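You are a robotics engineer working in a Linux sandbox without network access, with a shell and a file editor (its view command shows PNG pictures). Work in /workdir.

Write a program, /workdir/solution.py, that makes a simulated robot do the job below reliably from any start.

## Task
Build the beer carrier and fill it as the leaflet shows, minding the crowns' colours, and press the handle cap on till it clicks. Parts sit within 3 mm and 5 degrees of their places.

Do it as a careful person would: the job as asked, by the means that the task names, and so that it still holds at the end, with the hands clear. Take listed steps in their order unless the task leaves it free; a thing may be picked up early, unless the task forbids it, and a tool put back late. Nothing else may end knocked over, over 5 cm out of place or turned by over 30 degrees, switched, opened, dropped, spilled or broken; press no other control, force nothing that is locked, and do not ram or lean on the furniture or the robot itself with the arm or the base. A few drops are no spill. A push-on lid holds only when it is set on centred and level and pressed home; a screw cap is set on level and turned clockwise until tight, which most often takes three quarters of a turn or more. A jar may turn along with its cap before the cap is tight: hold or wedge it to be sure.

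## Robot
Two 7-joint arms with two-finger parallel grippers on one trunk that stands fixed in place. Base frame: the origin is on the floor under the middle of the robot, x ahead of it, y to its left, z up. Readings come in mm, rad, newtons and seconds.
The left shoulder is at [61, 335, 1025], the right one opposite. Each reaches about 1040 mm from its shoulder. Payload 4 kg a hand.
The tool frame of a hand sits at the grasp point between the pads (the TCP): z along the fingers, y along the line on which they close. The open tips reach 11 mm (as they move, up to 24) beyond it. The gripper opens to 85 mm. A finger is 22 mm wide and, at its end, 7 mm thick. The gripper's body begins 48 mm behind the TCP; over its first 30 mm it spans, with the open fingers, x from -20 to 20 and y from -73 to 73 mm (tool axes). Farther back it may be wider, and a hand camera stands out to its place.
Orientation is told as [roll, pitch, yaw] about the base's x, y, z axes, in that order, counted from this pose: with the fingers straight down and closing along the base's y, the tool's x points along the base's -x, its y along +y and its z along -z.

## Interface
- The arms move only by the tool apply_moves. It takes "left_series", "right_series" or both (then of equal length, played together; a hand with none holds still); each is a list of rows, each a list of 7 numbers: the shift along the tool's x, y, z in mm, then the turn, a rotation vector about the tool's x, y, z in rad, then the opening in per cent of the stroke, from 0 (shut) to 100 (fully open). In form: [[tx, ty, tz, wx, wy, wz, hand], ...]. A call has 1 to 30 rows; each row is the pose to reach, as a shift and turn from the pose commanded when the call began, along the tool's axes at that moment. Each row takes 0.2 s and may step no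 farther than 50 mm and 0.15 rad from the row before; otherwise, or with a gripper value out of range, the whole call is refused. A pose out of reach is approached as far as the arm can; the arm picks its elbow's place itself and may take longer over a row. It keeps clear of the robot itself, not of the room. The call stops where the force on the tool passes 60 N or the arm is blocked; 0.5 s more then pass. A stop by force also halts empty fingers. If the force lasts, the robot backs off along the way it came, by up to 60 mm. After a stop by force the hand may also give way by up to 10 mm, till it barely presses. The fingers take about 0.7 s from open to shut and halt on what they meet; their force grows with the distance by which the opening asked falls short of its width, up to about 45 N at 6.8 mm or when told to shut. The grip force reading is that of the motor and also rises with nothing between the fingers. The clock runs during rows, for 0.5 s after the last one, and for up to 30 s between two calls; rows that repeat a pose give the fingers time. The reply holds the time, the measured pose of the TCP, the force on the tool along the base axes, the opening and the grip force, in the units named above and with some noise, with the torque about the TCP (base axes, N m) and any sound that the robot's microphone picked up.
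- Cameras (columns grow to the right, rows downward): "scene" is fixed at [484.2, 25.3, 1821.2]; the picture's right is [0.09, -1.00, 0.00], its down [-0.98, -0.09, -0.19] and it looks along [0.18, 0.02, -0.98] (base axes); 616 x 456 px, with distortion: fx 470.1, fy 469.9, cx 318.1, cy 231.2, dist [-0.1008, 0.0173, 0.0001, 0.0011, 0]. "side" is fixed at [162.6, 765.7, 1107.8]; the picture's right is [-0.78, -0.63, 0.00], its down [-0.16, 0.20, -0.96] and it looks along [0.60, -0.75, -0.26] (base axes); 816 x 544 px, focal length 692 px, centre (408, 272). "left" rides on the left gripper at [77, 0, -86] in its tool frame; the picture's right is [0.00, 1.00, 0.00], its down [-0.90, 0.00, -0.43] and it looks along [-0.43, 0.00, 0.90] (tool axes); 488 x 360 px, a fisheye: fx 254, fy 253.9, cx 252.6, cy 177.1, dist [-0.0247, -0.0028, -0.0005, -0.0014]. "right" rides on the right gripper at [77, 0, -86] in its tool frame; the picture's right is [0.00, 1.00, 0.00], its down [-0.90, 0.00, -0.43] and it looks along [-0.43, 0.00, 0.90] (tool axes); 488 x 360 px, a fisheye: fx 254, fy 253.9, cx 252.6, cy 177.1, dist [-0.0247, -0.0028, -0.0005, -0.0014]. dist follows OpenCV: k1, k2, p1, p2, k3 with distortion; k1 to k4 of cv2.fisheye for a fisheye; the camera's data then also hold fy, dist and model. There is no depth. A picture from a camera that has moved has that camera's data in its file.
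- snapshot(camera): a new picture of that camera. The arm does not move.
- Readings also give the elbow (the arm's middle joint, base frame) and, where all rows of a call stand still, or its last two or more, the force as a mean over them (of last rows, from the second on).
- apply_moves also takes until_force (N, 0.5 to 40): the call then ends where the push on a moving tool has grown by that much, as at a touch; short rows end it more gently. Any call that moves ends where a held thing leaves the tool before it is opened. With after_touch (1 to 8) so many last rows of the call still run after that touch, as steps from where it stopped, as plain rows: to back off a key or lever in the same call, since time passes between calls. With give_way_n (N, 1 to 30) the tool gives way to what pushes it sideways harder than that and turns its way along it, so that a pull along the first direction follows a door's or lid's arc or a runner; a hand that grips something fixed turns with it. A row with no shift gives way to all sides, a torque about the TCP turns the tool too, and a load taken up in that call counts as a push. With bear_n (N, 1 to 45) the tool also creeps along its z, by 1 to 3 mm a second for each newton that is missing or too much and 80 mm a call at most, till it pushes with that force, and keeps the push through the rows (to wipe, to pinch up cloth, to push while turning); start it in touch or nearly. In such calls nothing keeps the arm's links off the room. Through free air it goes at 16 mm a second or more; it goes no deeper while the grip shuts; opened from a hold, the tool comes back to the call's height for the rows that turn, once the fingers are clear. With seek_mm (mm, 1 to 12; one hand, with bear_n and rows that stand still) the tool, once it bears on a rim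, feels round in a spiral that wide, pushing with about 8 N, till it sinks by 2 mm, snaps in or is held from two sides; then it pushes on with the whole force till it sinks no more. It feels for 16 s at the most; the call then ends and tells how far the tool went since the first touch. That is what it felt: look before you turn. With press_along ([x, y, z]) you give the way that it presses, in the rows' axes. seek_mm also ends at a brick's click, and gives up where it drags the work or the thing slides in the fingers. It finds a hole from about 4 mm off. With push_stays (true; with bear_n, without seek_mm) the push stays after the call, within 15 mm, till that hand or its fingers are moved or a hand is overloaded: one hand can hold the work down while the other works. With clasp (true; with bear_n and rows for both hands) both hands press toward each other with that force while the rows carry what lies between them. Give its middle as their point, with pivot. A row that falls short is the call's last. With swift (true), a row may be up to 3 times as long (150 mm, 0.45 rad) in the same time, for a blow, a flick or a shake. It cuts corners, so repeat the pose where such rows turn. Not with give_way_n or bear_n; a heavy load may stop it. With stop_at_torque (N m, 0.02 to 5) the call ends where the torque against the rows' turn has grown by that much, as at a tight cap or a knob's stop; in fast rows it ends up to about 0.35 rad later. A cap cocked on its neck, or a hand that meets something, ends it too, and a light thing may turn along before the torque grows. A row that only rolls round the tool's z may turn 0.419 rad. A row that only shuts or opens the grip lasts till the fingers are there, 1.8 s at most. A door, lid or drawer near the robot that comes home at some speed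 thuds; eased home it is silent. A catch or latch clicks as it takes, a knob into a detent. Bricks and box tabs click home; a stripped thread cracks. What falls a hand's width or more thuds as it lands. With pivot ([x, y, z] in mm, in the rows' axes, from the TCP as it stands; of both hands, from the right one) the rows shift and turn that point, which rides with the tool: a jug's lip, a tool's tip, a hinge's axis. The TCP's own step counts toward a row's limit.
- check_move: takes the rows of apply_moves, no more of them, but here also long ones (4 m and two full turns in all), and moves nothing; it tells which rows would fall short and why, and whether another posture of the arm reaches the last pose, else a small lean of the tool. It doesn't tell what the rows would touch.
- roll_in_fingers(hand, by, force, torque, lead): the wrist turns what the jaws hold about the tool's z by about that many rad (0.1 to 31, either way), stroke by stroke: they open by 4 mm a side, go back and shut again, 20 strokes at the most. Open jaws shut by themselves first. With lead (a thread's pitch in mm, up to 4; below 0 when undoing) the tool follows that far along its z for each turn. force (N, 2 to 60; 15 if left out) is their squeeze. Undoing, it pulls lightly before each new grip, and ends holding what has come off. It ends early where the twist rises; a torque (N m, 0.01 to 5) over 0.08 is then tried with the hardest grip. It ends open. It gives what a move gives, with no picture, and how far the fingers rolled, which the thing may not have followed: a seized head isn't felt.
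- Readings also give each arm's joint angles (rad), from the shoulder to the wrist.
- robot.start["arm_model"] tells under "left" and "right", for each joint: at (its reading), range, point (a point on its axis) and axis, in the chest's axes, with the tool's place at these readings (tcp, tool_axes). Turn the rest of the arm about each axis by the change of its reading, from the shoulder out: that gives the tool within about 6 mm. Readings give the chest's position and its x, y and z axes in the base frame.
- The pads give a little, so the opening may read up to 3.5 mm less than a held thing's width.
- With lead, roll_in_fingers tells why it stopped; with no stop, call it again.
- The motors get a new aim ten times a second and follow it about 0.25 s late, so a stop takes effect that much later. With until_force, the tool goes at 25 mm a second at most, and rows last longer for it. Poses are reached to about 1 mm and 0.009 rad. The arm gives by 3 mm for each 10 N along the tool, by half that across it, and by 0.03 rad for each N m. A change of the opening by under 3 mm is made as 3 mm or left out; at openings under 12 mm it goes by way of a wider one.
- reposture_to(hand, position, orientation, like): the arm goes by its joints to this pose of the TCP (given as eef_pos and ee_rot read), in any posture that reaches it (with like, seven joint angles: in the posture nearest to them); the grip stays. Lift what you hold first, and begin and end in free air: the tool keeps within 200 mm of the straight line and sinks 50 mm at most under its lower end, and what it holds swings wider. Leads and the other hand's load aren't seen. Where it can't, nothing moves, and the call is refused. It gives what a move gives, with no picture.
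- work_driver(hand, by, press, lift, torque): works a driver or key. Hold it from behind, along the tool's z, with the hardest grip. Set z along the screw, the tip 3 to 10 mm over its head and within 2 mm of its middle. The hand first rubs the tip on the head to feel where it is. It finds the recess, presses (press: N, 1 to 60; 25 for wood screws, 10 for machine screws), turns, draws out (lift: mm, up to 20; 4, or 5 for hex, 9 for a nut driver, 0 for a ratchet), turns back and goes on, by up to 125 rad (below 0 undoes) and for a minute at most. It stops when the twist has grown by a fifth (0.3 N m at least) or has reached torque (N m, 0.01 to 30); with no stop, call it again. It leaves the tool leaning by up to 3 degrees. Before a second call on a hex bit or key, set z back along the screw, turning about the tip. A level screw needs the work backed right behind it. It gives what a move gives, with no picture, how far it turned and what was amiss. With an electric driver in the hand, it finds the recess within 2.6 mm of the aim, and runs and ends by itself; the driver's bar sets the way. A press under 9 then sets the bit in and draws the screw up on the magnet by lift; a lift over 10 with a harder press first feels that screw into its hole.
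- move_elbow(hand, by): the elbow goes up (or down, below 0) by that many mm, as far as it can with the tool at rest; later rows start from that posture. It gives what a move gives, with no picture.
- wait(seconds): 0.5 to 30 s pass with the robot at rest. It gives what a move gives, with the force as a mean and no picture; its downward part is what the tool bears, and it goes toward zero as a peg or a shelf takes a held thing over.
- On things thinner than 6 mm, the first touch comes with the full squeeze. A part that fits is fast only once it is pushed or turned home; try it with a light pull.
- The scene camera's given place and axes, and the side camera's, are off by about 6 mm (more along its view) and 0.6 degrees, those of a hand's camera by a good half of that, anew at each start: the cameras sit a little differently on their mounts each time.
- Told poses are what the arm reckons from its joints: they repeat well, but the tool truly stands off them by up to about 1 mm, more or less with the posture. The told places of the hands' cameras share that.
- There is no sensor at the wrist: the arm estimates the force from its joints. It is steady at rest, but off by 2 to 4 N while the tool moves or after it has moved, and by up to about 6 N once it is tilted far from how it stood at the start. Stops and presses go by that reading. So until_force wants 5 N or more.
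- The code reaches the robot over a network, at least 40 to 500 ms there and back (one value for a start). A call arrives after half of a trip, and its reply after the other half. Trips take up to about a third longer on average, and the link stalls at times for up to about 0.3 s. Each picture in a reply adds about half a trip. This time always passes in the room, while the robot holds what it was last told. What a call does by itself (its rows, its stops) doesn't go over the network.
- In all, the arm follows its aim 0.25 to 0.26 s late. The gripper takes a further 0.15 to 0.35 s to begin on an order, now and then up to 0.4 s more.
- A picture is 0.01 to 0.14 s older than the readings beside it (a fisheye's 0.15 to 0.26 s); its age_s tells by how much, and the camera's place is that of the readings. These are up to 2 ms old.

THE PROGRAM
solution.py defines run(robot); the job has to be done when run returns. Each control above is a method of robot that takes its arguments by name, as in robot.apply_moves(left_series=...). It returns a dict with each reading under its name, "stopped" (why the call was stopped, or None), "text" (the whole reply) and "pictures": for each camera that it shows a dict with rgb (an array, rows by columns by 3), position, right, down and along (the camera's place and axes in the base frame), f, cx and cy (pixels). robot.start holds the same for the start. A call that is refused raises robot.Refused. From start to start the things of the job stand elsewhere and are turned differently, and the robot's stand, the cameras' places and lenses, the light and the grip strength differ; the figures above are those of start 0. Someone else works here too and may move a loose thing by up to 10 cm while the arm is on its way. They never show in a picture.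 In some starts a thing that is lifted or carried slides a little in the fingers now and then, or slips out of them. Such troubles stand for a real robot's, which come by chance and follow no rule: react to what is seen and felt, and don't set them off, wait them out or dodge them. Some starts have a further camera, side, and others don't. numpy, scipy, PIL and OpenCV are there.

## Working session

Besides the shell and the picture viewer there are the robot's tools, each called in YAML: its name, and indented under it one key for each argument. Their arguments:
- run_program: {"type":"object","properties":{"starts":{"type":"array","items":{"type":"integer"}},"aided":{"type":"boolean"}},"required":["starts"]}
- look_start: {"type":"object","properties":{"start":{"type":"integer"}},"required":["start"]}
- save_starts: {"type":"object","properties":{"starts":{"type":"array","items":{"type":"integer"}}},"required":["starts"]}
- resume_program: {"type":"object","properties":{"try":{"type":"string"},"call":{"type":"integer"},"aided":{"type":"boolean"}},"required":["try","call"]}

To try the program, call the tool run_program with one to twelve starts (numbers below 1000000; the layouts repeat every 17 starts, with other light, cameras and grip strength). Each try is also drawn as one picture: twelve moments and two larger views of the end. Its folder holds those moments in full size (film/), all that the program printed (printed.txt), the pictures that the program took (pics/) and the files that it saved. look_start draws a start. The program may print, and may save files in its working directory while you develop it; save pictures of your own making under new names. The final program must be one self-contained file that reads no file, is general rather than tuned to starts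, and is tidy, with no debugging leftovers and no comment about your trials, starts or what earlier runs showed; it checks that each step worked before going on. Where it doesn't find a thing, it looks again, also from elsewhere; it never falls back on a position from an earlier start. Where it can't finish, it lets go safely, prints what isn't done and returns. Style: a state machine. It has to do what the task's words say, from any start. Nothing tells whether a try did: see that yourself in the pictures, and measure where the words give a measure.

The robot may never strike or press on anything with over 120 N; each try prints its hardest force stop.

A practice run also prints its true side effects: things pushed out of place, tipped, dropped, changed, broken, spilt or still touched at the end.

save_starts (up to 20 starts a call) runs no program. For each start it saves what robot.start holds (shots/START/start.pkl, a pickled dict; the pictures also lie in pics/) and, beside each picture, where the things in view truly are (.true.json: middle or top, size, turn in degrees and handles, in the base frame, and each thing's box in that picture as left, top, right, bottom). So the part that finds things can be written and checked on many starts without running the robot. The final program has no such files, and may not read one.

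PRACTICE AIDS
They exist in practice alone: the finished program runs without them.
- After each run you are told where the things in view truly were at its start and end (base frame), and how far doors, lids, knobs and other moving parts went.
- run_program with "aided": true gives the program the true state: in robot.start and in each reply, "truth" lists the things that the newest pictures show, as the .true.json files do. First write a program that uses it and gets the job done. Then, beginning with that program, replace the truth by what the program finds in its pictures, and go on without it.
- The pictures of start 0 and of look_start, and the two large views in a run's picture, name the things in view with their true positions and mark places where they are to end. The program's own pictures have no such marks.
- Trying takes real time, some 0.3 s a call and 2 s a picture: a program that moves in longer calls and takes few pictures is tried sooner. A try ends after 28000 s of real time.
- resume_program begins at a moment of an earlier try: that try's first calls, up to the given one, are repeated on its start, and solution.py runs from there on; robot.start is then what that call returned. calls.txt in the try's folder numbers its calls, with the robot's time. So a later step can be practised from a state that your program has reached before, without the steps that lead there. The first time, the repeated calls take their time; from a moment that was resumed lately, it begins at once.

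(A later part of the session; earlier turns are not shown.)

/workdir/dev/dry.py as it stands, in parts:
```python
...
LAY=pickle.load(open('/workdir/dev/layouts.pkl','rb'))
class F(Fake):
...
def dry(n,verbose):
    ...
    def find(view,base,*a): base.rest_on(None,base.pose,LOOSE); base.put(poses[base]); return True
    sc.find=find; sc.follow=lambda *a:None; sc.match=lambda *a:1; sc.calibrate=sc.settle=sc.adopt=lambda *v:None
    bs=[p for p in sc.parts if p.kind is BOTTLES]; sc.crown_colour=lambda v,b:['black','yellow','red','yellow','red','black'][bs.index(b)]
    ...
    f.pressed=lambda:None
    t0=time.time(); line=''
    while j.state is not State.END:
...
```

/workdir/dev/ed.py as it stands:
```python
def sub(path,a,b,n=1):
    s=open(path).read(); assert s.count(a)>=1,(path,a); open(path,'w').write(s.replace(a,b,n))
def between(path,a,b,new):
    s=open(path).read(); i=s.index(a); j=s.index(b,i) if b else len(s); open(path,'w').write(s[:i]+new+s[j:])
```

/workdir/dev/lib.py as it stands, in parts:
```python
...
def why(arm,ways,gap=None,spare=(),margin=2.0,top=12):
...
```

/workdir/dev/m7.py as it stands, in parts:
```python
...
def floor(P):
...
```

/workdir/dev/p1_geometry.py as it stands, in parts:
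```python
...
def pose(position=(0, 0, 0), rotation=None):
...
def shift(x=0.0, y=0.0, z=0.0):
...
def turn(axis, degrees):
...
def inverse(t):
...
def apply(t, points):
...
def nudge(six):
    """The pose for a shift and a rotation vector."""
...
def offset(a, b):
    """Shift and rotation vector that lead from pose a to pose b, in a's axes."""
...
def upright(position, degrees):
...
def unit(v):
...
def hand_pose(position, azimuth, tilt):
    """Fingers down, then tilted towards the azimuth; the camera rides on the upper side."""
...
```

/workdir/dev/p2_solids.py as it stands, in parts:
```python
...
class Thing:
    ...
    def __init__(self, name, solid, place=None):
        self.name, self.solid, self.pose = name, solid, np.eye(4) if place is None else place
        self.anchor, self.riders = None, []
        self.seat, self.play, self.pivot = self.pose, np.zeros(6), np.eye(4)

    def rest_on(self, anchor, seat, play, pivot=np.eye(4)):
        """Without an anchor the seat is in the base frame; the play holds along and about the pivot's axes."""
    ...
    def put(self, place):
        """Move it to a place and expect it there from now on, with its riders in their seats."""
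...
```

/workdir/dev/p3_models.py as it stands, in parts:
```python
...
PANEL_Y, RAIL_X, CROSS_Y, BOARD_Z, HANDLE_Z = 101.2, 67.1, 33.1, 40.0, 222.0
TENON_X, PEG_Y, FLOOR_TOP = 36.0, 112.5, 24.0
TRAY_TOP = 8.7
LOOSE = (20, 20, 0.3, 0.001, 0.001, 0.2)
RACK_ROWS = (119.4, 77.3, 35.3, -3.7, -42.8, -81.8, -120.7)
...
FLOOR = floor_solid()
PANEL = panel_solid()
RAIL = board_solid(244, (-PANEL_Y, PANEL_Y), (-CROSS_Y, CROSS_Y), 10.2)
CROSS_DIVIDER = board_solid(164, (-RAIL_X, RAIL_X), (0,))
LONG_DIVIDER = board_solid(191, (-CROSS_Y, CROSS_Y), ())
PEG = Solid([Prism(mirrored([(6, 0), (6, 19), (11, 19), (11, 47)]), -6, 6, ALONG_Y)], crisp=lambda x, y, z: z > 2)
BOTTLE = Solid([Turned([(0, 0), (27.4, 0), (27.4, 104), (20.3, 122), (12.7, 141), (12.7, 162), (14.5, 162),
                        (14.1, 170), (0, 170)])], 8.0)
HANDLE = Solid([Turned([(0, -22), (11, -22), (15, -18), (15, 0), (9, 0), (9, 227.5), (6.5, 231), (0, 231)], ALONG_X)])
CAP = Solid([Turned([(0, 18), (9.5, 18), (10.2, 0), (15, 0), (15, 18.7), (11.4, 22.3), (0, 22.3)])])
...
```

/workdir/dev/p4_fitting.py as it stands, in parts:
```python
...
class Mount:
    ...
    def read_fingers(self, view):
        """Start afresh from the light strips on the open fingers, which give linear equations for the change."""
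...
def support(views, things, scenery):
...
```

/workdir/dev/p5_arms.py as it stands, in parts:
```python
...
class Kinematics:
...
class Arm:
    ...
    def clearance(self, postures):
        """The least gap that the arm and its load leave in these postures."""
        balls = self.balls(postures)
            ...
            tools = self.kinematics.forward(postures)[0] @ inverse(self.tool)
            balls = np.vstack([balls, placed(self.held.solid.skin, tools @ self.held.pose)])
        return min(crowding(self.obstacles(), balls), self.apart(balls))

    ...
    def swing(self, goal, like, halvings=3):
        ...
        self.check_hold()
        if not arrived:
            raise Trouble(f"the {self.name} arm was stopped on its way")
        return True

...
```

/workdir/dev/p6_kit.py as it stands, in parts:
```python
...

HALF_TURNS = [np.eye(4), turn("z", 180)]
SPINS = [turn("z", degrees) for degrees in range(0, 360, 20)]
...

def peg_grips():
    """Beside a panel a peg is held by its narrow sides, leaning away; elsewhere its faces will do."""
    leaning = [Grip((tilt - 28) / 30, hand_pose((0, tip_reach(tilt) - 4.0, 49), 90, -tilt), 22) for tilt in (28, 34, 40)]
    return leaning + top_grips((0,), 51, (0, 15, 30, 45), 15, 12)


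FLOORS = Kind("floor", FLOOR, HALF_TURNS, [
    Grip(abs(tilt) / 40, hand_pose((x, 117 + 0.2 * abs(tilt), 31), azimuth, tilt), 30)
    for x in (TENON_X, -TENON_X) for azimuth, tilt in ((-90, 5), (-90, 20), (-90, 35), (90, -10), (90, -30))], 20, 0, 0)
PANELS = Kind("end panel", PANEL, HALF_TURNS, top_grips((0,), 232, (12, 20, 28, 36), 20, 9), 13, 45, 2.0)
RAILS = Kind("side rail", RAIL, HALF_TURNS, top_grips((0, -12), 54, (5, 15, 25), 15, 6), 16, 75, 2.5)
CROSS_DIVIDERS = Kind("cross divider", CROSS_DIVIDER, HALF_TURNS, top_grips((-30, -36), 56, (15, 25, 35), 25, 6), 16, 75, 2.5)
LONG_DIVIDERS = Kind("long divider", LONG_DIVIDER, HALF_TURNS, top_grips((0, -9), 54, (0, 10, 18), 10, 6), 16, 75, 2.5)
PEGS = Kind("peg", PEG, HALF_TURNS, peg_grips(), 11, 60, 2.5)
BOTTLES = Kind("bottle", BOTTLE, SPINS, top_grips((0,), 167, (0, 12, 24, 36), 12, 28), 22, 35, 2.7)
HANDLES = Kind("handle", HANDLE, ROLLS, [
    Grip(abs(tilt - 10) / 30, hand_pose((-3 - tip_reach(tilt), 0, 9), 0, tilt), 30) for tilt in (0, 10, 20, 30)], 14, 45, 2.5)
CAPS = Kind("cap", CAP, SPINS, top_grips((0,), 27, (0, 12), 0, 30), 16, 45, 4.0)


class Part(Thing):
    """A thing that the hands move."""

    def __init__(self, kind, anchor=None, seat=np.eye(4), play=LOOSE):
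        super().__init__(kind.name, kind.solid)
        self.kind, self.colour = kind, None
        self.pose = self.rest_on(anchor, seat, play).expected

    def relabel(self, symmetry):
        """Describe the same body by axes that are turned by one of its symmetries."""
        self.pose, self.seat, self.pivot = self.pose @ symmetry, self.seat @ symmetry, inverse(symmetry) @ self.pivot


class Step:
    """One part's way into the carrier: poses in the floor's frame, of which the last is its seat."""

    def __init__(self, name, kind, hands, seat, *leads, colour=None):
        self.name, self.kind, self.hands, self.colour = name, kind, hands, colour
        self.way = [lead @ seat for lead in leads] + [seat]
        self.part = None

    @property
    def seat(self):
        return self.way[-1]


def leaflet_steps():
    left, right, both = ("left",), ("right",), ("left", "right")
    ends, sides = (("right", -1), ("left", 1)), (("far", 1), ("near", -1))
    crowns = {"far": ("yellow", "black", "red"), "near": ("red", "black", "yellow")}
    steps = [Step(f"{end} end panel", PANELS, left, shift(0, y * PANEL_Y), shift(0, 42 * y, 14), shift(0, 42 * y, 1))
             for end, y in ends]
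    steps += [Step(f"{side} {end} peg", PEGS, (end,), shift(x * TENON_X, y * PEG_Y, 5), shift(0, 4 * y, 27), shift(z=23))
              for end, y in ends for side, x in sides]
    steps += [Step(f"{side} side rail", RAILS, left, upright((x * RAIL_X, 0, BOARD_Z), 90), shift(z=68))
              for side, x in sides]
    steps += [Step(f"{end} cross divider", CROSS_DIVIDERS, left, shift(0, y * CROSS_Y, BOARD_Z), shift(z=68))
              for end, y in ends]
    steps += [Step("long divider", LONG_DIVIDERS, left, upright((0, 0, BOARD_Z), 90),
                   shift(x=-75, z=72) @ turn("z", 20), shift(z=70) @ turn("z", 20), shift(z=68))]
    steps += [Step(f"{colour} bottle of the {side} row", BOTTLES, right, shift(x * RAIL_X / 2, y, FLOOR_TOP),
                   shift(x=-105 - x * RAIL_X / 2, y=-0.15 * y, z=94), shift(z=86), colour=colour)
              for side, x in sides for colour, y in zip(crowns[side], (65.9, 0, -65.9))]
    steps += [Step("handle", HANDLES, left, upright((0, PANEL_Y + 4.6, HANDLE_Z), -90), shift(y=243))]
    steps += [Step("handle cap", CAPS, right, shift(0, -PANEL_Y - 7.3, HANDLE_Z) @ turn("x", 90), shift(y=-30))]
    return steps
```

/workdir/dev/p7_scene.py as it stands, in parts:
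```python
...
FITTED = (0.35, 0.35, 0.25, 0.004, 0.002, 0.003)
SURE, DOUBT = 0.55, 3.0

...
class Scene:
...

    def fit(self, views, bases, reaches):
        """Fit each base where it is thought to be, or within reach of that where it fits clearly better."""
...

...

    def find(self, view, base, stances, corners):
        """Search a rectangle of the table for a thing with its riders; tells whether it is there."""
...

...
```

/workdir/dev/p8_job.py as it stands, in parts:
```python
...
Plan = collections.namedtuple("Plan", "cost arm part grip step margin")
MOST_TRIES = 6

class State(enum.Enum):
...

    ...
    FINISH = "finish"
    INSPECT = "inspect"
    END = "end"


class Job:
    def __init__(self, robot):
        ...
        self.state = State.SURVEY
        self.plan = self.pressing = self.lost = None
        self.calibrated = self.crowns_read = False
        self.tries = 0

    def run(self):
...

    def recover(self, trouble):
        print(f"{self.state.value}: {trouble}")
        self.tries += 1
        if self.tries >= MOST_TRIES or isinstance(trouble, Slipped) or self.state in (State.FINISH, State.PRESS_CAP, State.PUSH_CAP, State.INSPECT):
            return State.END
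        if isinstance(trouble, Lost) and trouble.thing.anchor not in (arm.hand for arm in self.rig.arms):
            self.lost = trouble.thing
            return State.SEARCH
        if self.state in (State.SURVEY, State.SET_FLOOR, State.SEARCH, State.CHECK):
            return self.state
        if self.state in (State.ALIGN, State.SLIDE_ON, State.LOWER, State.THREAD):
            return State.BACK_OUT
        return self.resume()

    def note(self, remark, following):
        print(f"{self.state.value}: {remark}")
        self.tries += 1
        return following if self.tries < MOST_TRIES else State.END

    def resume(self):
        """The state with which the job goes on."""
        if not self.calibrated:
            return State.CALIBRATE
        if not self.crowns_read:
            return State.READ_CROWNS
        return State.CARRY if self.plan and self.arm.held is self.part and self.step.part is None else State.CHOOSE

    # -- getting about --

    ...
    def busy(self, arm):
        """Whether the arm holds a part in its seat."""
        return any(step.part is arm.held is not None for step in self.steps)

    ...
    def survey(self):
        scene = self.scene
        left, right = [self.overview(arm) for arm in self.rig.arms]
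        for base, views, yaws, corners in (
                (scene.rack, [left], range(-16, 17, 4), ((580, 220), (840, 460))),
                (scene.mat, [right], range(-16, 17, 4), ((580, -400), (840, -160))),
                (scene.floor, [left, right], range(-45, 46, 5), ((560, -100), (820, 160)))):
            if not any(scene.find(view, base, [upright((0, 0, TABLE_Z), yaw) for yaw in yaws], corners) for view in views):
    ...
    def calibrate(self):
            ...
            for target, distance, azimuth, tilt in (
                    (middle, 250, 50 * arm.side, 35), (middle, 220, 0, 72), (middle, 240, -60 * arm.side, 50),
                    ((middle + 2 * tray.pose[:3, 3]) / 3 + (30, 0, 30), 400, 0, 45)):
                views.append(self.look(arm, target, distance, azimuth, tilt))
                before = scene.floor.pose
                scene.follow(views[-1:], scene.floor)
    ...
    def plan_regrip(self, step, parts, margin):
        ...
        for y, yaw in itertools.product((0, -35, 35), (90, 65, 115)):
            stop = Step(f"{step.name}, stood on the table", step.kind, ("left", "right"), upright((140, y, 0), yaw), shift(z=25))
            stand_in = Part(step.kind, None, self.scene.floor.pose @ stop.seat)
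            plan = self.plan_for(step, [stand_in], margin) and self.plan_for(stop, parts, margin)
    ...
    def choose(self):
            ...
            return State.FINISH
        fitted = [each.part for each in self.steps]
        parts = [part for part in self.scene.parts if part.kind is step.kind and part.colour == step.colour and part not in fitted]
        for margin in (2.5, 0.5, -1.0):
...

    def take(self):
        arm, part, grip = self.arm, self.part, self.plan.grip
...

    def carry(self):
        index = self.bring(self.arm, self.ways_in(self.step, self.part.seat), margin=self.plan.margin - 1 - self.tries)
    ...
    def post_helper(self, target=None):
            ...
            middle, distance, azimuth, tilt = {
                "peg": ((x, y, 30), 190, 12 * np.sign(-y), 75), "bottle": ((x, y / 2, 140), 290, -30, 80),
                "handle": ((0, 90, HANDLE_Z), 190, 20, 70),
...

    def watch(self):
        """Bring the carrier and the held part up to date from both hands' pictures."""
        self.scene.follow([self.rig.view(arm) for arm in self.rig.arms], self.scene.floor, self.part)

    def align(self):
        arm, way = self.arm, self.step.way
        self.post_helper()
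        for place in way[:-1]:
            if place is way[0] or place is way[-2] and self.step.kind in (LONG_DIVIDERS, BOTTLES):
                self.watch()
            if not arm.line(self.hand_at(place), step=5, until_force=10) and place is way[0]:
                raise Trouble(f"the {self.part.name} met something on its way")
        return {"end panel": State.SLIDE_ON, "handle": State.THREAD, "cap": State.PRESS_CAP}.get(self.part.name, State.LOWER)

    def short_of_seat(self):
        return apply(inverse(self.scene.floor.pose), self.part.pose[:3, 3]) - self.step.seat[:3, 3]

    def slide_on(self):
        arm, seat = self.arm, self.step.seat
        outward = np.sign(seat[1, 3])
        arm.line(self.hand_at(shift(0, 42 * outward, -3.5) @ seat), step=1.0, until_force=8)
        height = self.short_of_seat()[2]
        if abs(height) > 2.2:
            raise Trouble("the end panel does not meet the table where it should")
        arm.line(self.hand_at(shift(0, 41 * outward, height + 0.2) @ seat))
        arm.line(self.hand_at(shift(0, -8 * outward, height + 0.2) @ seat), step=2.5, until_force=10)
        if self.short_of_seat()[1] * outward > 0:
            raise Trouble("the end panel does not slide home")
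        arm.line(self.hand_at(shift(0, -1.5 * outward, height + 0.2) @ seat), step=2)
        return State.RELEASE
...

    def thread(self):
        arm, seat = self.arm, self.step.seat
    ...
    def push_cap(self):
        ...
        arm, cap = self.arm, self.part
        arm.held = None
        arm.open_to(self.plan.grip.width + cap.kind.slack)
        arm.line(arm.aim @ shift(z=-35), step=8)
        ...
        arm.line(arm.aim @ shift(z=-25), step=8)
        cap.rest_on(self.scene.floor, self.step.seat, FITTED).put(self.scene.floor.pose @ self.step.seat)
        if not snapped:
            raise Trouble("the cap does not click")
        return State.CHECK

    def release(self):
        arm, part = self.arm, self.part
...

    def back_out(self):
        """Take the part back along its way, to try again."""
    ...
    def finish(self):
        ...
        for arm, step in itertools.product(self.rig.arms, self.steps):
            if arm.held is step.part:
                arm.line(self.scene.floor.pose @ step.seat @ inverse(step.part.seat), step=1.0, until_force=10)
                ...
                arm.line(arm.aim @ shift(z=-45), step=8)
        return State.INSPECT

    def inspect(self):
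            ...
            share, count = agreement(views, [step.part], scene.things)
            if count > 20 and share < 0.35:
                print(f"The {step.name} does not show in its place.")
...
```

```bash
cd /workdir/dev; python - <<'E'
from ed import *
# ---- solids / models
sub('p2_solids.py','''        self.anchor, self.riders = None, []
''','''        self.anchor, self.riders, self.hints = None, [], []
''')
sub('p3_models.py','LOOSE = (20, 20, 0.3,','LOOSE = (20, 20, 0.7,')
# ---- arms
sub('p5_arms.py','''        """The least gap that the arm and its load leave in these postures."""''','''        """The least gap that the arm and its load leave in these postures, even if that slides down a little."""''')
sub('p5_arms.py','''            balls = np.vstack([balls, placed(self.held.solid.skin, tools @ self.held.pose)])
''','''            load = placed(self.held.solid.skin, tools @ self.held.pose)
            balls = np.vstack([balls, load, load - (0, 0, 18, 0)])
''')
sub('p5_arms.py','''        if not arrived:
            raise Trouble''','''        if not arrived:
            self.line(shift(z=25) @ self.aim, step=5, until_force=20)
            raise Trouble''')
# ---- kit
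between('p6_kit.py','Kind = ','HALF_TURNS','''Kind = collections.namedtuple("Kind", "name solid symmetries grips slack lift play engaged")

''')
between('p6_kit.py','def peg_grips','class Part','''def peg_grips():
    """Beside a panel a peg is held by its narrow sides, leaning away; elsewhere its faces will do."""
    leaning = [Grip((tilt - 28) / 30, hand_pose((0, tip_reach(tilt) - 2.5, 46.5), 90, -tilt), 22) for tilt in (28, 34, 40)]
    return leaning + top_grips((0,), 51, (0, 15, 30, 45), 45, 12)


# Of each kind: how much wider the fingers open (slack), how far it is lifted off its tray, how it can be out of
# its seat (play), and from how far above that seat it can only go home (engaged).
BOARD_HANDLING = (16, 75, (0.7, 0.5, 3, 0.01, 0.02, 0.004), 25)
FLOORS = Kind("floor", FLOOR, HALF_TURNS, [
    Grip(abs(tilt) / 40, hand_pose((x, 117 + 0.2 * abs(tilt), 31), azimuth, tilt), 30)
    for x in (TENON_X, -TENON_X) for azimuth, tilt in ((-90, 5), (-90, 20), (-90, 35), (90, -10), (90, -30))], 20, 0, LOOSE, 0)
PANELS = Kind("end panel", PANEL, HALF_TURNS, top_grips((0,), 232, (12, 20, 28, 36), 20, 9),
              13, 45, (0.5, 3, 0.5, 0.02, 0.003, 0.015), 0)
RAILS = Kind("side rail", RAIL, HALF_TURNS, top_grips((0, -12), 54, (5, 15, 25), 15, 6), *BOARD_HANDLING)
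CROSS_DIVIDERS = Kind("cross divider", CROSS_DIVIDER, HALF_TURNS, top_grips((-30, -36), 56, (15, 25, 35), 25, 6), *BOARD_HANDLING)
LONG_DIVIDERS = Kind("long divider", LONG_DIVIDER, HALF_TURNS, top_grips((0, -9), 54, (0, 10, 18), 10, 6), *BOARD_HANDLING)
PEGS = Kind("peg", PEG, HALF_TURNS, peg_grips(), 11, 60, (0.6, 0.6, 3, 0.015, 0.015, 0.015), 13)
BOTTLES = Kind("bottle", BOTTLE, SPINS, top_grips((0,), 167, (0, 12, 24, 36), 12, 28), 22, 35, (2, 2, 2, 0.005, 0.005, 0.001), 30)
HANDLES = Kind("handle", HANDLE, ROLLS, [
    Grip(abs(tilt - 10) / 30, hand_pose((-3 - tip_reach(tilt), 0, 9), 0, tilt), 30) for tilt in (0, 10, 20, 30)],
    14, 45, (3, 0.5, 0.5, 0.001, 0.003, 0.003), 0)
CAPS = Kind("cap", CAP, SPINS, top_grips((0,), 27, (0, 12), 0, 30), 16, 45, (0.7, 0.7, 3, 0.015, 0.015, 0.001), 0)


''')
between('p6_kit.py','    def relabel',None,'''    def relabel(self, symmetry):
        """Describe the same body by axes that are turned by one of its symmetries."""
        self.pose, self.seat, self.pivot = self.pose @ symmetry, self.seat @ symmetry, inverse(symmetry) @ self.pivot

    def slips(self):
        """Poses into which the held part may have slid down, or swung round the pads under its weight."""
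        pads = self.anchor.pose @ shift(z=8)
        lever = apply(self.pose, self.solid.box.mean(0)) - pads[:3, 3]
        hang = math.degrees(math.atan2(np.cross(UP, lever) @ pads[:3, 1], -lever[2]))
        swings = np.sign(hang) * np.arange(0, abs(hang) + 0.1, 7) if np.linalg.norm(lever) > 25 else [0]
        return [shift(z=-drop) @ pads @ turn("y", swing) @ inverse(pads) @ self.pose
                for drop in (0, 7, 14, 21, 28) for swing in swings]


class Step:
    """One part's way into its seat, as poses in the floor's frame; at some of them (looks) its hold is measured.

    A step without looks only stands the part aside."""

    def __init__(self, name, kind, hands, seat, *leads, looks=(1,), colour=None):
        self.name, self.kind, self.hands, self.looks, self.colour = name, kind, hands, looks, colour
        self.way = [lead @ seat for lead in leads] + [seat]
        self.part = None

    @property
    def seat(self):
        return self.way[-1]

    @property
    def aside(self):
        return not self.looks

    def shortfall(self, place):
        """How far the foot of a part at this place has yet to go along the last stretch of the way."""
        foot = self.kind.solid.box * (1, 0, 0) * (self.kind is not PANELS)
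        return ((apply(place, foot) - apply(self.seat, foot)) @ unit((self.way[-2] - self.seat)[:3, 3])).max()


def leaflet_steps():
    """The leaflet's steps; before them two pegs go to the left, where the panels will not be in their way."""
    left, right = ("left",), ("right",)
    ends, sides = (("right", -1), ("left", 1)), (("far", 1), ("near", -1))
    crowns = {"far": ("yellow", "black", "red"), "near": ("red", "black", "yellow")}
    steps = [Step("peg for the left end", PEGS, left, shift(x, 285, 0), shift(z=35), looks=()) for x in (-105, -170)]
    steps += [Step(f"{end} end panel", PANELS, left, shift(0, y * PANEL_Y), *(shift(0, 42 * y, z) for z in (42, 14, 1)))
              for end, y in ends]
    steps += [Step(f"{side} {end} peg", PEGS, (end,), shift(x * TENON_X, y * PEG_Y, 5),
                   shift(0, 12 * y, 52), shift(0, 4 * y, 27), shift(z=23)) for end, y in ends for side, x in sides]
    steps += [Step(f"{side} side rail", RAILS, left, upright((x * RAIL_X, 0, BOARD_Z), 90), shift(z=95), shift(z=68))
              for side, x in sides]
    steps += [Step(f"{end} cross divider", CROSS_DIVIDERS, left, shift(0, y * CROSS_Y, BOARD_Z), shift(z=95), shift(z=68))
              for end, y in ends]
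    steps += [Step("long divider", LONG_DIVIDERS, left, upright((0, 0, BOARD_Z), 90),
                   *(shift(x, 0, z) @ turn("z", yaw) for x, z, yaw in ((-75, 98, 20), (-75, 72, 20), (0, 70, 20), (0, 68, 0))),
                   looks=(1, 2))]
    steps += [Step(f"{colour} bottle of the {side} row", BOTTLES, right, shift(x * RAIL_X / 2, y, FLOOR_TOP),
                   shift(x=-110 - x * RAIL_X / 2, y=-0.15 * y, z=98), shift(z=86), looks=(0, 1), colour=colour)
              for side, x in sides for colour, y in zip(crowns[side], (65.9, 0, -65.9))]
    steps += [Step("handle", HANDLES, left, upright((0, PANEL_Y + 4.6, HANDLE_Z), -90), shift(y=243), looks=(0,))]
    steps += [Step("handle cap", CAPS, right, shift(0, -PANEL_Y - 7.3, HANDLE_Z) @ turn("x", 90), shift(y=-30), looks=(0,))]
    return steps
''')
# ---- scene
sub('p7_scene.py','SURE, DOUBT = 0.55, 3.0','SURE, PLAIN = 0.55, 0.92')
between('p7_scene.py','    def fit(self','    def find(','''    def fit(self, views, bases, reaches, trust=1.0):
        """Fit each base where it is thought to be, or elsewhere if it fits so much better there as to outweigh the doubt."""
        for base in bases:
            expected, hints, base.hints = base.pose, base.hints, []
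            base.put(expected)
            self.settle(views, [base])
            if self.match(views, base.family) < PLAIN:
                trials = [(support(views, base.family, self.things), Memory(base.family))]
                starts = [(expected, reach, min(reach, 13)) for reach in reaches] + [(hint, 4.5, 6) for hint in hints]
                for doubt, place in self.guesses(views, base, starts):
                    base.put(place)
                    self.settle(views, [base])
                    trials.append((support(views, base.family, self.things) - trust * doubt, Memory(base.family)))
                max(trials, key=lambda trial: trial[0])[1].restore()
        self.settle(views, bases)

    def guesses(self, views, base, starts):
        """The likeliest poses with their doubts, sought from starts that are given by pose, reach and doubt."""
        for view in views:
            view.pose = view.mounted
        lever = np.clip(0.3 * np.linalg.norm(np.diff(base.solid.box, axis=0)), 30, 140)
        spans = (base.play >= np.repeat((1.0, 0.02), 3)) / np.repeat((1.0, lever), 3)
        found = []
        for start, reach, doubt in starts:
            base.put(start)
            for place in search(views, base, self.things, reach * spans, 2 if reach > 5 else 1):
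                base.put(place)
                found.append((support(views, base.family, self.things) - doubt, doubt, place))
        return [guess[1:] for guess in sorted(found, key=lambda guess: -guess[0])[:3 if base.riders else 6]]

    def follow(self, views, *bases, trust=1.0):
        """Bring the bases up to date from the views; raises Lost for one that these don't bear out."""
        before = Memory([thing for base in bases for thing in base.family])
        self.fit(views, bases, (3.0, 7.0, 16.0), trust)
        for base in bases:
            if self.match(views, base.family) < SURE:
                before.restore()
                raise Lost(base)

''')
# ---- job
J='p8_job.py'
sub(J,'''    INSPECT = "inspect"
''','''    INSPECT = "inspect"
    GIVE_UP = "give_up"
''')
sub(J,'''        self.plan = self.pressing = self.lost = None
''','''        self.plan = self.pressing = self.lost = None
        self.origin = self.grip = self.felt = None
        self.proofs = []
''')
between(J,'    def recover(','    def resume(','''    def recover(self, trouble):
        following = self.resume()
        if isinstance(trouble, Slipped) or self.state in (State.FINISH, State.PRESS_CAP, State.PUSH_CAP, State.INSPECT):
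            following = State.GIVE_UP
        elif isinstance(trouble, Lost) and trouble.thing.anchor not in (arm.hand for arm in self.rig.arms):
            self.lost, following = trouble.thing, State.SEARCH
        elif self.state in (State.SURVEY, State.SET_FLOOR, State.SEARCH, State.CHECK, State.REGRIP):
            following = self.state
        elif self.state in (State.ALIGN, State.SLIDE_ON, State.LOWER, State.THREAD):
            following = State.BACK_OUT
        return self.note(trouble, following)

    def note(self, remark, following):
        print(f"{self.state.value}: {remark}")
        self.tries += 1
        return following if self.tries < MOST_TRIES else State.GIVE_UP

''')
sub(J,'''        left, right = [self.overview(arm) for arm in self.rig.arms]
''','''        left, right = [self.overview(arm) for arm in self.rig.arms]
        for view in (left, right):
            view.mount.read_fingers(view)
            view.pose = view.mounted
''')
sub(J,'''                    (middle, 250, 50 * arm.side, 35), (middle, 220, 0, 72), (middle, 240, -60 * arm.side, 50),
                    ((middle + 2 * tray.pose[:3, 3]) / 3 + (30, 0, 30), 400, 0, 45)):
                views.append(self.look(arm, target, distance, azimuth, tilt))
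''','''                    (middle, 230, 90 * arm.side, -25), (middle, 250, 50 * arm.side, 35), (middle, 220, 0, 72),
                    (middle, 240, -60 * arm.side, 50), ((middle + 2 * tray.pose[:3, 3]) / 3 + (30, 0, 30), 400, 0, 45)):
                views.append(self.look(arm, target, distance, azimuth, tilt))
                arm.mount.read_fingers(views[-1])
''')
sub(J,'upright((140, y, 0), yaw), shift(z=25))','upright((140, y, 0), yaw),\n                        shift(z=35), looks=())')
sub(J,'''        fitted = [each.part for each in self.steps]
''','''        fitted = [each.part for each in self.steps if step.aside or not each.aside]
''')
between(J,'    def take(','    def carry(','''    def take(self, grasp):
        arm, part = self.arm, self.part
        self.close_on(arm, grasp, self.plan.grip.width)
        slide = offset(arm.tool, grasp) * (1, 0, 1, 0, 1, 0)
        part.rest_on(arm.hand, nudge(slide) @ inverse(self.grip), IN_HAND, self.grip)
        part.pose, arm.held, arm.width = part.expected, part, arm.gap

    def fetch(self):
        arm, part, grip = self.arm, self.part, self.plan.grip
        self.stop_pressing(arm)
        arm.open_to(grip.width + part.kind.slack)
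        part.relabel(part.kind.symmetries[self.bring(arm, self.ways_from(part, grip), None, [part], self.plan.margin - 0.5)])
        view = self.rig.view(arm)
        self.scene.follow([view], part.anchor or part)
        if self.scene.match([view], [part]) < 0.3:
            raise Lost(part)
        self.origin, self.grip = part.pose, grip.tool
        self.take(view.mounted @ inverse(view.pose) @ part.pose @ grip.tool)
        if not arm.line(shift(z=part.kind.lift) @ arm.aim, step=8, until_force=30):
            raise Trouble(f"the {part.name} does not come up")
        return State.CARRY

''')
sub(J,'190, 12 * np.sign(-y), 75)','190, 28 * np.sign(-y), 75)')
between(J,'    def watch(','    def short_of_seat','''    def watch(self):
        """Bring the carrier and the held part up to date from both hands' pictures."""
        views = [self.rig.view(arm) for arm in self.rig.arms]
        self.part.hints = self.part.slips()
        self.scene.follow(views, *self.in_sight(), trust=0.5 if self.tries else 1.0)

    def in_sight(self):
        return [self.part] if self.step.aside else [self.scene.floor, self.part]

    def approach(self, place):
        goal = self.hand_at(place)
        if not np.allclose(goal, self.arm.aim, atol=0.002) and not self.arm.line(goal, step=5, until_force=10):
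            raise Trouble(f"the {self.part.name} met something on its way")

    def align(self):
        looks = (0,) * bool(self.tries) + self.step.looks
        for index, place in enumerate(self.step.way[:-1]):
            if index:
                self.approach(place)
            if index in looks:
                if index == looks[0]:
                    self.post_helper()
                self.watch()
                self.approach(place)
        if self.step.aside:
            return State.LOWER
        return {"end panel": State.SLIDE_ON, "handle": State.THREAD, "cap": State.PRESS_CAP}.get(self.part.name, State.LOWER)

''')
between(J,'    def slide_on(','    def thread(','''    def touch_down(self, place, step):
        """Lower the part to a place, and further if it has not met anything by then; tells how high it stays."""
        for depth in (3.5, 8, 14, 22):
            went = self.arm.line(self.hand_at(shift(z=-depth) @ place), step=step, until_force=10)
            height = self.short_of_seat()[2]
            if not went or height > 1.5 - depth:
                break
        return height

    def slide_on(self):
        arm, seat = self.arm, self.step.seat
        outward = np.sign(seat[1, 3])
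        height = self.touch_down(shift(y=42 * outward) @ seat, 1.2)
        self.part.put(shift(z=-height) @ self.part.pose)
        if abs(height) > 2.5:
            raise Trouble("the end panel does not meet the table where it should")
        arm.line(self.hand_at(shift(0, 41 * outward, 0.2) @ seat))
        arm.line(self.hand_at(shift(0, -8 * outward, 0.2) @ seat), step=2.5, until_force=10)
        if self.short_of_seat()[1] * outward > 0:
            raise Trouble("the end panel does not slide home")
        arm.line(self.hand_at(shift(0, -1.5 * outward, 0.2) @ seat), step=2)
        return State.RELEASE

    def lower(self):
        if self.touch_down(self.step.seat, 2.5) > (30 if self.step.aside else self.step.kind.engaged):
            raise Trouble(f"the {self.part.name} does not go down into its seat")
        if self.step.aside:
            self.arm.line(shift(z=(self.arm.tool - self.arm.aim)[2, 3]) @ self.arm.aim)
        return State.RELEASE

''')
between(J,'    def release(','    def back_out(','''    def let_go(self, arm, seat):
        """Open the hand and draw it back; its part is taken to be at a seat in the floor's frame."""
        part, arm.held = arm.held, None
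        part.rest_on(self.scene.floor, seat, FITTED).put(self.scene.floor.pose @ seat)
        arm.open_to(arm.width + part.kind.slack)
        arm.line(arm.aim @ shift(z=-45), step=8)

    def release(self):
        self.grip, self.felt, self.proofs = self.part.pivot, self.part.pose, []
        self.let_go(self.arm, self.step.seat)
        return State.CHECK

    def check(self):
        """Measure the part by itself against the carrier; before it counts as amiss, look from a second place."""
        scene, part, step = self.scene, self.part, self.step
        if self.proofs:
            self.post_helper()
        self.proofs += [self.rig.view(arm) for arm in self.rig.arms]
        seat = scene.floor.pose @ step.seat
        part.rest_on(None, seat, STANDING if step.aside else part.kind.play).put(seat)
        part.hints = [self.felt]
        try:
            scene.follow(self.proofs, *self.in_sight())
        except Lost:
            if len(self.proofs) > 4:
                raise
            return self.note(f"the {step.name} does not show in its place", State.CHECK)
        short = step.shortfall(inverse(scene.floor.pose) @ part.pose)
        if short > LEEWAY:
            return self.note(f"the {step.name} is {short:.1f} mm short of its seat", State.REGRIP if len(self.proofs) > 2 else State.CHECK)
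        if step.aside:
            part.rest_on(None, level(part.pose, seat), STANDING)
        else:
            part.rest_on(scene.floor, step.seat, STANDING if part.kind is BOTTLES else FITTED)
        step.part, self.tries = part, 0
        return State.CHOOSE

    def regrip(self):
        """Take hold of the part again where it is, to put it in anew."""
        self.take(self.part.pose @ self.grip)
        return State.BACK_OUT

''')
sub(J,'MOST_TRIES = 6','MOST_TRIES, LEEWAY = 8, 3.2')
between(J,'''                arm.held = None
                step.part.rest_on''','        return State.INSPECT','''                self.let_go(arm, step.seat)
''')
sub(J,'''            if count > 20 and share < 0.35:''','''            if count > 20 and share < 0.35 and not step.aside:''')
sub(J,'''        return State.END


def run''','''        return State.END

    def give_up(self):
        """Set down what the hands hold, take them clear and tell what is not done."""
        for arm in self.rig.arms:
            with contextlib.suppress(Trouble, self.rig.robot.Refused):
                if self.busy(arm):
                    self.let_go(arm, inverse(self.scene.floor.pose) @ arm.held.pose)
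                elif arm.held is not None:
                    self.put_back(arm)
                self.park(arm)
        print("Not done:", ", ".join(step.name for step in self.steps if step.part is None and not step.aside) or "the last look")
        return State.END

    def put_back(self, arm):
        """Lower the held part to where it was taken from."""
        part = arm.held
        grasps = [self.origin @ symmetry @ inverse(part.seat) for symmetry in part.kind.symmetries]
        index = self.bring(arm, [(0, [shift(z=part.kind.lift + 20) @ grasp, grasp]) for grasp in grasps], margin=-3)
        arm.line(grasps[index], step=3, until_force=8)
        self.let_go(arm, inverse(self.scene.floor.pose) @ part.pose)


def run''')
sub(J,'''        cap.rest_on(self.scene.floor, self.step.seat, FITTED).put(self.scene.floor.pose @ self.step.seat)
''','''        cap.rest_on(self.scene.floor, self.step.seat, FITTED).put(self.scene.floor.pose @ self.step.seat)
        self.felt, self.proofs = cap.pose, []
''')
sub('dry.py','sc.follow=lambda *a:None','sc.follow=lambda *a,**k:None')
E
(OMP_NUM_THREADS=1 python dry.py v 0 > /tmp/d0.txt 2>&1 &  OMP_NUM_THREADS=1 python dry.py v 9 > /tmp/d1.txt 2>&1; wait; cat /tmp/d0.txt /tmp/d1.txt | cut -c1-220)
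```

```text
 survey 2x 20s cpu0.2 set_floor 1x 3s cpu0.3 calibrate 14x 60s cpu2.3 read_crowns 1x 3s cpu0.1
peg for the left end       l part7 grip0 cost 0.9 | fetch 1x 4s cpu0.1 carry 2x 5s cpu0.2
peg for the left end       l part9 grip6 cost 1.8 | fetch 3x 9s cpu0.5 carry 2x 6s cpu0.2
right end panel            l part1 grip1 cost 1.4 | fetch 2x 9s cpu0.4 carry 3x 6s cpu0.9 align 3x 9s cpu1.2
left end panel             l part0 grip1 cost 0.5 | fetch 2x 5s cpu0.2 carry 3x 5s cpu0.6
far right peg              r part7 grip0 cost 1.4 | fetch 3x 9s cpu0.6 carry 4x 8s cpu3.1 align 2x 7s cpu0.3
near right peg             r part9 grip0 cost 1.1 | fetch 4x 12s cpu1.4 carry 3x 6s cpu1.8 align 2x 7s cpu0.4
far left peg, stood on the l part8 grip6 cost 1.4 | fetch 3x 6s cpu0.5 carry 4x 13s cpu0.6
far left peg               l part8 grip0 cost 1.9 | fetch 2x 5s cpu0.3 carry 4x 14s cpu1.1 align 2x 7s cpu0.9
near left peg, stood on th r part10 grip6 cost 2.0 | fetch 2x 8s cpu0.3 carry 3x 8s cpu0.4
near left peg              l part10 grip2 cost 2.0 | fetch 6x 14s cpu1.2 carry 3x 9s cpu1.1 align 3x 14s cpu0.2
far side rail              l part2 grip1 cost 0.8 | fetch 2x 4s cpu0.3 carry 2x 5s cpu0.5 align 2x 5s cpu0.2
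near side rail             l part3 grip1 cost 0.9 | fetch 2x 6s cpu0.4 carry 5x 14s cpu2.2 align 4x 11s cpu0.4
right cross divider        l part6 grip4 cost 1.4 | fetch 4x 9s cpu1.5 carry 5x 14s cpu3.3 align 2x 8s cpu0.2
left cross divider         l part5 grip4 cost 1.0 | fetch 2x 5s cpu0.6 carry 3x 6s cpu2.2 align 3x 5s cpu0.2
long divider               l part4 grip1 cost 0.8 | fetch 3x 6s cpu0.6 carry 5x 12s cpu2.5 align 4x 11s cpu0.5
yellow bottle of the far r r part12 grip2 cost 1.5 | fetch 3x 9s cpu0.5 carry 4x 10s cpu3.2 align 2x 9s cpu0.3
black bottle of the far ro r part11 grip1 cost 0.3 | fetch 1x 2s cpu0.2 carry 2x 4s cpu1.7 align 1x 1s cpu0.1
red bottle of the far row  r part13 grip1 cost 0.5 | fetch 2x 4s cpu0.3 carry 2x 4s cpu1.0 align 1x 1s cpu0.1
red bottle of the near row r part15 grip1 cost 0.8 | fetch 2x 3s cpu0.2 carry 3x 6s cpu1.7 align 1x 2s cpu0.1
black bottle of the near r r part16 grip1 cost 0.7 | fetch 1x 3s cpu0.1 carry 2x 5s cpu1.7 align 1x 1s cpu0.1
yellow bottle of the near  r part14 grip2 cost 1.2 | fetch 2x 3s cpu0.2 carry 3x 7s cpu4.3 align 1x 1s cpu0.1
handle                     l part17 grip0 cost 3.1 | fetch 5x 16s cpu0.8 carry 3x 7s cpu4.0 align 2x 8s cpu0.2 thread 1x 2s cpu0.2
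The left end panel does not show in its place.
The right cross divider does not show in its place.
The left cross divider does not show in its place.
The yellow bottle of the far row does not show in its place.
The black bottle of the far row does not show in its place.
The red bottle of the far row does not show in its place.
The red bottle of the near row does not show in its place.
The black bottle of the near row does not show in its place.
The yellow bottle of the near row does not show in its place.
handle cap                 r part18 grip0 cost 1.5 | fetch 2x 6s cpu0.4 carry 2x 5s cpu0.3 inspect 5x 18s cpu0.6
start 0 done 21 of 21 transit 552s cpu 69s calls 405
 survey 4x 22s cpu0.3 set_floor 1x 4s cpu0.3 calibrate 15x 59s cpu2.3 read_crowns 1x 3s cpu0.1
peg for the left end       l part7 grip0 cost 1.1 | fetch 1x 5s cpu0.2 carry 2x 5s cpu0.2
peg for the left end       l part9 grip6 cost 1.9 | fetch 3x 8s cpu0.5 carry 3x 7s cpu0.3
right end panel            l part1 grip1 cost 1.4 | fetch 2x 9s cpu0.4 carry 3x 6s cpu0.9 align 3x 9s cpu0.7
left end panel             l part0 grip1 cost 0.5 | fetch 2x 4s cpu0.2 carry 3x 5s cpu0.7
far right peg              r part7 grip0 cost 1.3 | fetch 4x 11s cpu0.6 carry 5x 9s cpu3.1 align 2x 7s cpu0.3
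near right peg             r part9 grip0 cost 1.0 | fetch 4x 12s cpu1.1 carry 3x 6s cpu1.8 align 2x 7s cpu0.3
far left peg, stood on the l part8 grip6 cost 1.4 | fetch 3x 6s cpu0.5 carry 4x 13s cpu0.6
far left peg               l part8 grip0 cost 1.9 | fetch 2x 5s cpu0.3 carry 4x 14s cpu1.2 align 3x 16s cpu1.2
near left peg, stood on th r part10 grip5 cost 2.4 | fetch 4x 17s cpu2.2 carry 2x 8s cpu0.3
near left peg              l part10 grip2 cost 2.1 | fetch 6x 15s cpu1.2 carry 4x 11s cpu1.4 align 3x 14s cpu0.3
far side rail              l part2 grip1 cost 0.8 | fetch 2x 4s cpu0.3 carry 2x 5s cpu0.6 align 2x 5s cpu0.2
near side rail             l part3 grip1 cost 0.9 | fetch 2x 6s cpu0.4 carry 5x 14s cpu2.3 align 3x 10s cpu0.3
right cross divider        l part6 grip4 cost 1.4 | fetch 4x 9s cpu1.5 carry 6x 15s cpu2.9 align 2x 8s cpu0.2
left cross divider         l part5 grip4 cost 1.0 | fetch 2x 5s cpu0.6 carry 3x 6s cpu2.4 align 3x 5s cpu0.3
long divider               l part4 grip1 cost 0.8 | fetch 3x 6s cpu0.7 carry 5x 12s cpu2.5 align 4x 11s cpu0.6
yellow bottle of the far r r part12 grip2 cost 1.4 | fetch 2x 8s cpu0.4 carry 4x 10s cpu3.3 align 2x 9s cpu0.3
black bottle of the far ro r part11 grip1 cost 0.3 | fetch 1x 2s cpu0.2 carry 2x 4s cpu1.5 align 1x 1s cpu0.2
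red bottle of the far row  r part13 grip1 cost 0.5 | fetch 2x 4s cpu0.3 carry 2x 4s cpu1.4 align 1x 1s cpu0.2
red bottle of the near row r part15 grip2 cost 0.8 | fetch 2x 3s cpu0.3 carry 3x 6s cpu3.2 align 1x 2s cpu0.1
black bottle of the near r r part16 grip2 cost 0.9 | fetch 2x 4s cpu0.3 carry 2x 5s cpu2.5 align 1x 1s cpu0.1
yellow bottle of the near  r part14 grip2 cost 1.3 | fetch 1x 2s cpu0.1 carry 3x 7s cpu5.1 align 1x 1s cpu0.3
handle                     l part17 grip0 cost 3.5 | fetch 5x 15s cpu0.8 carry 4x 8s cpu6.7 align 2x 8s cpu0.2 thread 1x 2s cpu0.2
The right end panel does not show in its place.
The left end panel does not show in its place.
The far side rail does not show in its place.
The near side rail does not show in its place.
The right cross divider does not show in its place.
The left cross divider does not show in its place.
The yellow bottle of the far row does not show in its place.
The black bottle of the far row does not show in its place.
The red bottle of the near row does not show in its place.
The black bottle of the near row does not show in its place.
The yellow bottle of the near row does not show in its place.
The handle does not show in its place.
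handle cap                 r part18 grip0 cost 1.5 | fetch 2x 6s cpu0.3 carry 2x 5s cpu0.3 inspect 5x 17s cpu0.5
start 9 done 21 of 21 transit 574s cpu 77s calls 414
```

```bash
cd /workdir/dev; python - <<'E'
from ed import *
sub('p6_kit.py','Grip((tilt - 28) / 30, hand_pose((0, tip_reach(tilt) - 2.5','Grip((tilt - 4) / 30, hand_pose((0, tip_reach(tilt) - 2.5')
sub('p6_kit.py','top_grips((0,), 51, (0, 15, 30, 45), 45, 12)','top_grips((0,), 49, (0, 15, 30, 45), 30, 12)')
sub('p6_kit.py','''looks=(1,), colour=None):
        self.name, self.kind, self.hands, self.looks, self.colour = name, kind, hands, looks, colour
        self.way = [lead @ seat for lead in leads] + [seat]
''','''looks=(1,), colour=None, source=None):
        self.name, self.kind, self.hands, self.looks, self.colour = name, kind, hands, looks, colour
        self.way, self.source = [lead @ seat for lead in leads] + [seat], source
''')
sub('p6_kit.py','''    A step without looks only stands the part aside."""''','''    A step without looks only stands the part aside, for a later step that has it as its source."""''')
sub('p6_kit.py','''    steps = [Step("peg for the left end", PEGS, left, shift(x, 285, 0), shift(z=35), looks=()) for x in (-105, -170)]
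''','''    ready = {(side, "left"): Step(f"peg for the {side} left hole", PEGS, left, shift(x, 285, 0), shift(z=35), looks=())
             for side, x in (("near", -105), ("far", -170))}
    steps = list(ready.values())
''')
sub('p6_kit.py','''shift(0, 4 * y, 27), shift(z=23)) for end, y in ends for side, x in sides]''','''shift(0, 4 * y, 27), shift(z=23), source=ready.get((side, end)))
              for end, y in ends for side, x in sides]''')
sub('p8_job.py','''        fitted = [each.part for each in self.steps if step.aside or not each.aside]
        parts = [part for part in self.scene.parts if part.kind is step.kind and part.colour == step.colour and part not in fitted]
''','''        used = [each.part for each in self.steps]
        parts = [step.source.part] if step.source else [
            part for part in self.scene.parts if part.kind is step.kind and part.colour == step.colour and part not in used]
''')
sub('p8_job.py','return any(step.part is arm.held is not None for step in self.steps)','return any(step.part is arm.held is not None and not step.aside for step in self.steps)')
sub('p8_job.py','            if arm.held is step.part:','            if arm.held is step.part and not step.aside:')
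sub('dry.py',"    t0=time.time(); line=''","    t0=time.time(); line=''; lib.agreement=lambda *a:(1,0)")
E
(OMP_NUM_THREADS=1 python dry.py v 0 3 > /tmp/d0.txt 2>&1 &  OMP_NUM_THREADS=1 python dry.py v 9 12 > /tmp/d1.txt 2>&1; wait; cat /tmp/d0.txt /tmp/d1.txt | grep -E "peg|start|NOWAY|:" | cut -c1-180)
```

```text
peg for the near left hole l part7 grip5 cost 1.7 | fetch 2x 6s cpu0.4 carry 2x 6s cpu0.2
peg for the far left hole  l part8 grip5 cost 1.7 | fetch 2x 6s cpu0.3 carry 2x 6s cpu0.3
far right peg              r part9 grip0 cost 2.3 | fetch 3x 8s cpu0.5 carry 2x 3s cpu0.3 align 2x 6s cpu0.3
near right peg, stood on t r part10 grip6 cost 2.4 | fetch 4x 13s cpu0.7 carry 3x 8s cpu0.4
near right peg             r part10 grip0 cost 2.7 | fetch 2x 4s cpu0.3 carry 5x 15s cpu0.7 align 2x 7s cpu0.3
far left peg               l part8 grip0 cost 2.0 | fetch 3x 9s cpu0.5 carry 2x 4s cpu0.3 align 3x 8s cpu1.4
near left peg              l part7 grip0 cost 1.7 | fetch 2x 4s cpu0.4 carry 3x 8s cpu0.6 align 2x 7s cpu0.3
start 0 done 21 of 21 transit 507s cpu 60s calls 383
peg for the near left hole l part7 grip5 cost 1.8 | fetch 2x 7s cpu0.4 carry 2x 6s cpu0.2
peg for the far left hole  l part8 grip5 cost 1.7 | fetch 2x 6s cpu0.3 carry 2x 6s cpu0.3
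far right peg              r part9 grip0 cost 2.2 | fetch 2x 7s cpu0.4 carry 2x 3s cpu0.3 align 2x 7s cpu0.4
near right peg, stood on t r part10 grip5 cost 2.3 | fetch 2x 7s cpu0.3 carry 5x 16s cpu0.7
near right peg             r part10 grip0 cost 2.5 | fetch 2x 4s cpu0.2 carry 4x 13s cpu0.6 align 2x 7s cpu0.3
far left peg               l part8 grip0 cost 2.0 | fetch 3x 9s cpu0.5 carry 2x 4s cpu0.3 align 3x 9s cpu2.8
near left peg              l part7 grip0 cost 1.7 | fetch 2x 4s cpu0.4 carry 3x 8s cpu0.6 align 2x 7s cpu0.3
start 3 done 21 of 21 transit 505s cpu 67s calls 382
peg for the near left hole l part7 grip5 cost 1.9 | fetch 2x 7s cpu0.4 carry 2x 6s cpu0.3
peg for the far left hole  l part8 grip5 cost 1.8 | fetch 2x 7s cpu0.3 carry 2x 6s cpu0.2
far right peg              r part9 grip0 cost 2.2 | fetch 3x 8s cpu0.5 carry 2x 3s cpu0.3 align 2x 7s cpu0.4
near right peg, stood on t r part10 grip5 cost 2.4 | fetch 2x 7s cpu0.3 carry 5x 15s cpu0.7
near right peg             r part10 grip0 cost 2.5 | fetch 2x 4s cpu0.2 carry 4x 13s cpu0.6 align 2x 7s cpu0.3
far left peg               l part8 grip0 cost 2.0 | fetch 3x 9s cpu0.4 carry 2x 4s cpu0.3 align 4x 13s cpu1.7
near left peg              l part7 grip0 cost 1.7 | fetch 2x 4s cpu0.4 carry 4x 14s cpu0.5 align 3x 11s cpu4.1
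start 9 done 21 of 21 transit 520s cpu 66s calls 389
peg for the near left hole l part7 grip5 cost 1.6 | fetch 2x 6s cpu0.4 carry 2x 6s cpu0.2
peg for the far left hole  l part8 grip5 cost 1.7 | fetch 2x 6s cpu0.3 carry 2x 6s cpu0.3
far right peg              r part9 grip0 cost 2.2 | fetch 2x 7s cpu0.4 carry 2x 3s cpu0.3 align 3x 8s cpu0.5
near right peg, stood on t r part10 grip5 cost 2.1 | fetch 2x 8s cpu0.3 carry 5x 17s cpu0.8
near right peg             r part10 grip0 cost 2.5 | fetch 2x 4s cpu0.3 carry 4x 13s cpu0.6 align 2x 7s cpu0.4
far left peg               l part8 grip0 cost 2.0 | fetch 3x 9s cpu0.5 carry 2x 4s cpu0.3 align 4x 15s cpu1.8
near left peg              l part7 grip0 cost 1.7 | fetch 2x 4s cpu0.4 carry 4x 15s cpu0.8 align 4x 15s cpu0.3
start 12 done 21 of 21 transit 540s cpu 63s calls 386
```

```bash
cd /workdir/dev; cat > t16.py <<'E'
import sys; sys.argv=['x','q']
from dry import *
for n in range(17):
    f=F(n); f.n=0; f.far=0; j=f.job=Job(f); sc=j.scene
    for b,p in zip((sc.floor,sc.rack,sc.mat),LAY[n]): b.rest_on(None,b.pose,LOOSE); b.put(p)
    j.rig.things=[sc.table,sc.leaflet]+sc.things; sc.floor.put(j.bench())
    out=f'{n} '
    for i in(7,8,9,10):
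        p=j.plan_for(j.steps[0],[sc.parts[i]],2.5); out+=f' | L{i} '+(f'g{[g is p.grip for g in PEGS.grips].index(True)} {p.cost:.1f}' if p else '-')
    for i in(7,8,9,10):
        p=j.plan_for(j.steps[4],[sc.parts[i]],2.5); out+=f' | R{i} '+(f'g{[g is p.grip for g in PEGS.grips].index(True)} {p.cost:.1f}' if p else '-')
    print(out)
print(why(j.rig.right,j.ways_from(sc.parts[10],PEGS.grips[0]),33,[sc.parts[10]],2.5))
E
OMP_NUM_THREADS=1 python t16.py
```

```text
0  | L7 g5 2.4 | L8 g5 2.4 | L9 - | L10 - | R7 g6 1.8 | R8 g6 2.0 | R9 g5 2.0 | R10 g4 2.0
1  | L7 g5 2.4 | L8 g5 2.4 | L9 g6 4.7 | L10 - | R7 g6 1.8 | R8 g5 2.0 | R9 g5 2.0 | R10 g4 2.0
2  | L7 g5 2.4 | L8 g5 2.4 | L9 - | L10 - | R7 g6 1.8 | R8 g6 1.9 | R9 g6 2.1 | R10 g4 2.0
3  | L7 g5 2.4 | L8 g5 2.4 | L9 g6 4.3 | L10 - | R7 g6 1.8 | R8 g6 2.0 | R9 g5 2.1 | R10 g4 2.0
4  | L7 g5 2.4 | L8 g5 2.4 | L9 g6 3.8 | L10 - | R7 g6 2.0 | R8 g5 2.0 | R9 g5 2.1 | R10 g4 2.0
5  | L7 g5 2.5 | L8 g5 2.4 | L9 - | L10 - | R7 g6 1.8 | R8 g4 2.0 | R9 g6 2.2 | R10 g4 2.0
6  | L7 g5 2.4 | L8 g5 2.4 | L9 - | L10 - | R7 g6 1.8 | R8 g4 2.0 | R9 g5 2.1 | R10 g4 2.0
7  | L7 g0 2.4 | L8 g5 2.4 | L9 - | L10 - | R7 g6 1.8 | R8 g6 2.0 | R9 g5 2.1 | R10 g4 2.0
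8  | L7 g5 2.4 | L8 g5 2.4 | L9 - | L10 - | R7 g6 1.8 | R8 g4 2.0 | R9 g5 2.1 | R10 g4 2.0
9  | L7 g0 2.5 | L8 g5 2.5 | L9 - | L10 - | R7 g6 1.8 | R8 g6 2.0 | R9 g6 2.1 | R10 g4 2.0
10  | L7 g5 2.4 | L8 g5 2.4 | L9 - | L10 - | R7 g6 1.9 | R8 g4 2.0 | R9 g5 2.2 | R10 g4 2.0
11  | L7 g5 2.5 | L8 g5 2.5 | L9 - | L10 - | R7 g6 1.8 | R8 g6 2.0 | R9 g6 2.2 | R10 g4 2.0
12  | L7 g5 2.3 | L8 g5 2.3 | L9 g6 4.7 | L10 - | R7 g6 1.8 | R8 g5 2.0 | R9 g5 2.0 | R10 g4 2.0
13  | L7 g5 2.4 | L8 g5 2.5 | L9 - | L10 - | R7 g6 1.8 | R8 g6 1.9 | R9 g6 2.1 | R10 g4 2.0
14  | L7 g0 2.5 | L8 g5 2.5 | L9 - | L10 - | R7 g6 1.8 | R8 g4 2.0 | R9 g5 2.1 | R10 g4 2.0
15  | L7 g5 2.4 | L8 g5 2.4 | L9 - | L10 - | R7 g6 1.8 | R8 g6 1.9 | R9 g6 2.0 | R10 g4 2.0
16  | L7 g5 2.5 | L8 - | L9 - | L10 - | R7 g6 1.8 | R8 g4 2.0 | R9 g6 2.1 | R10 g4 2.0
0:hand-bottle -4.1 | 1:hand-bottle -2.0
```

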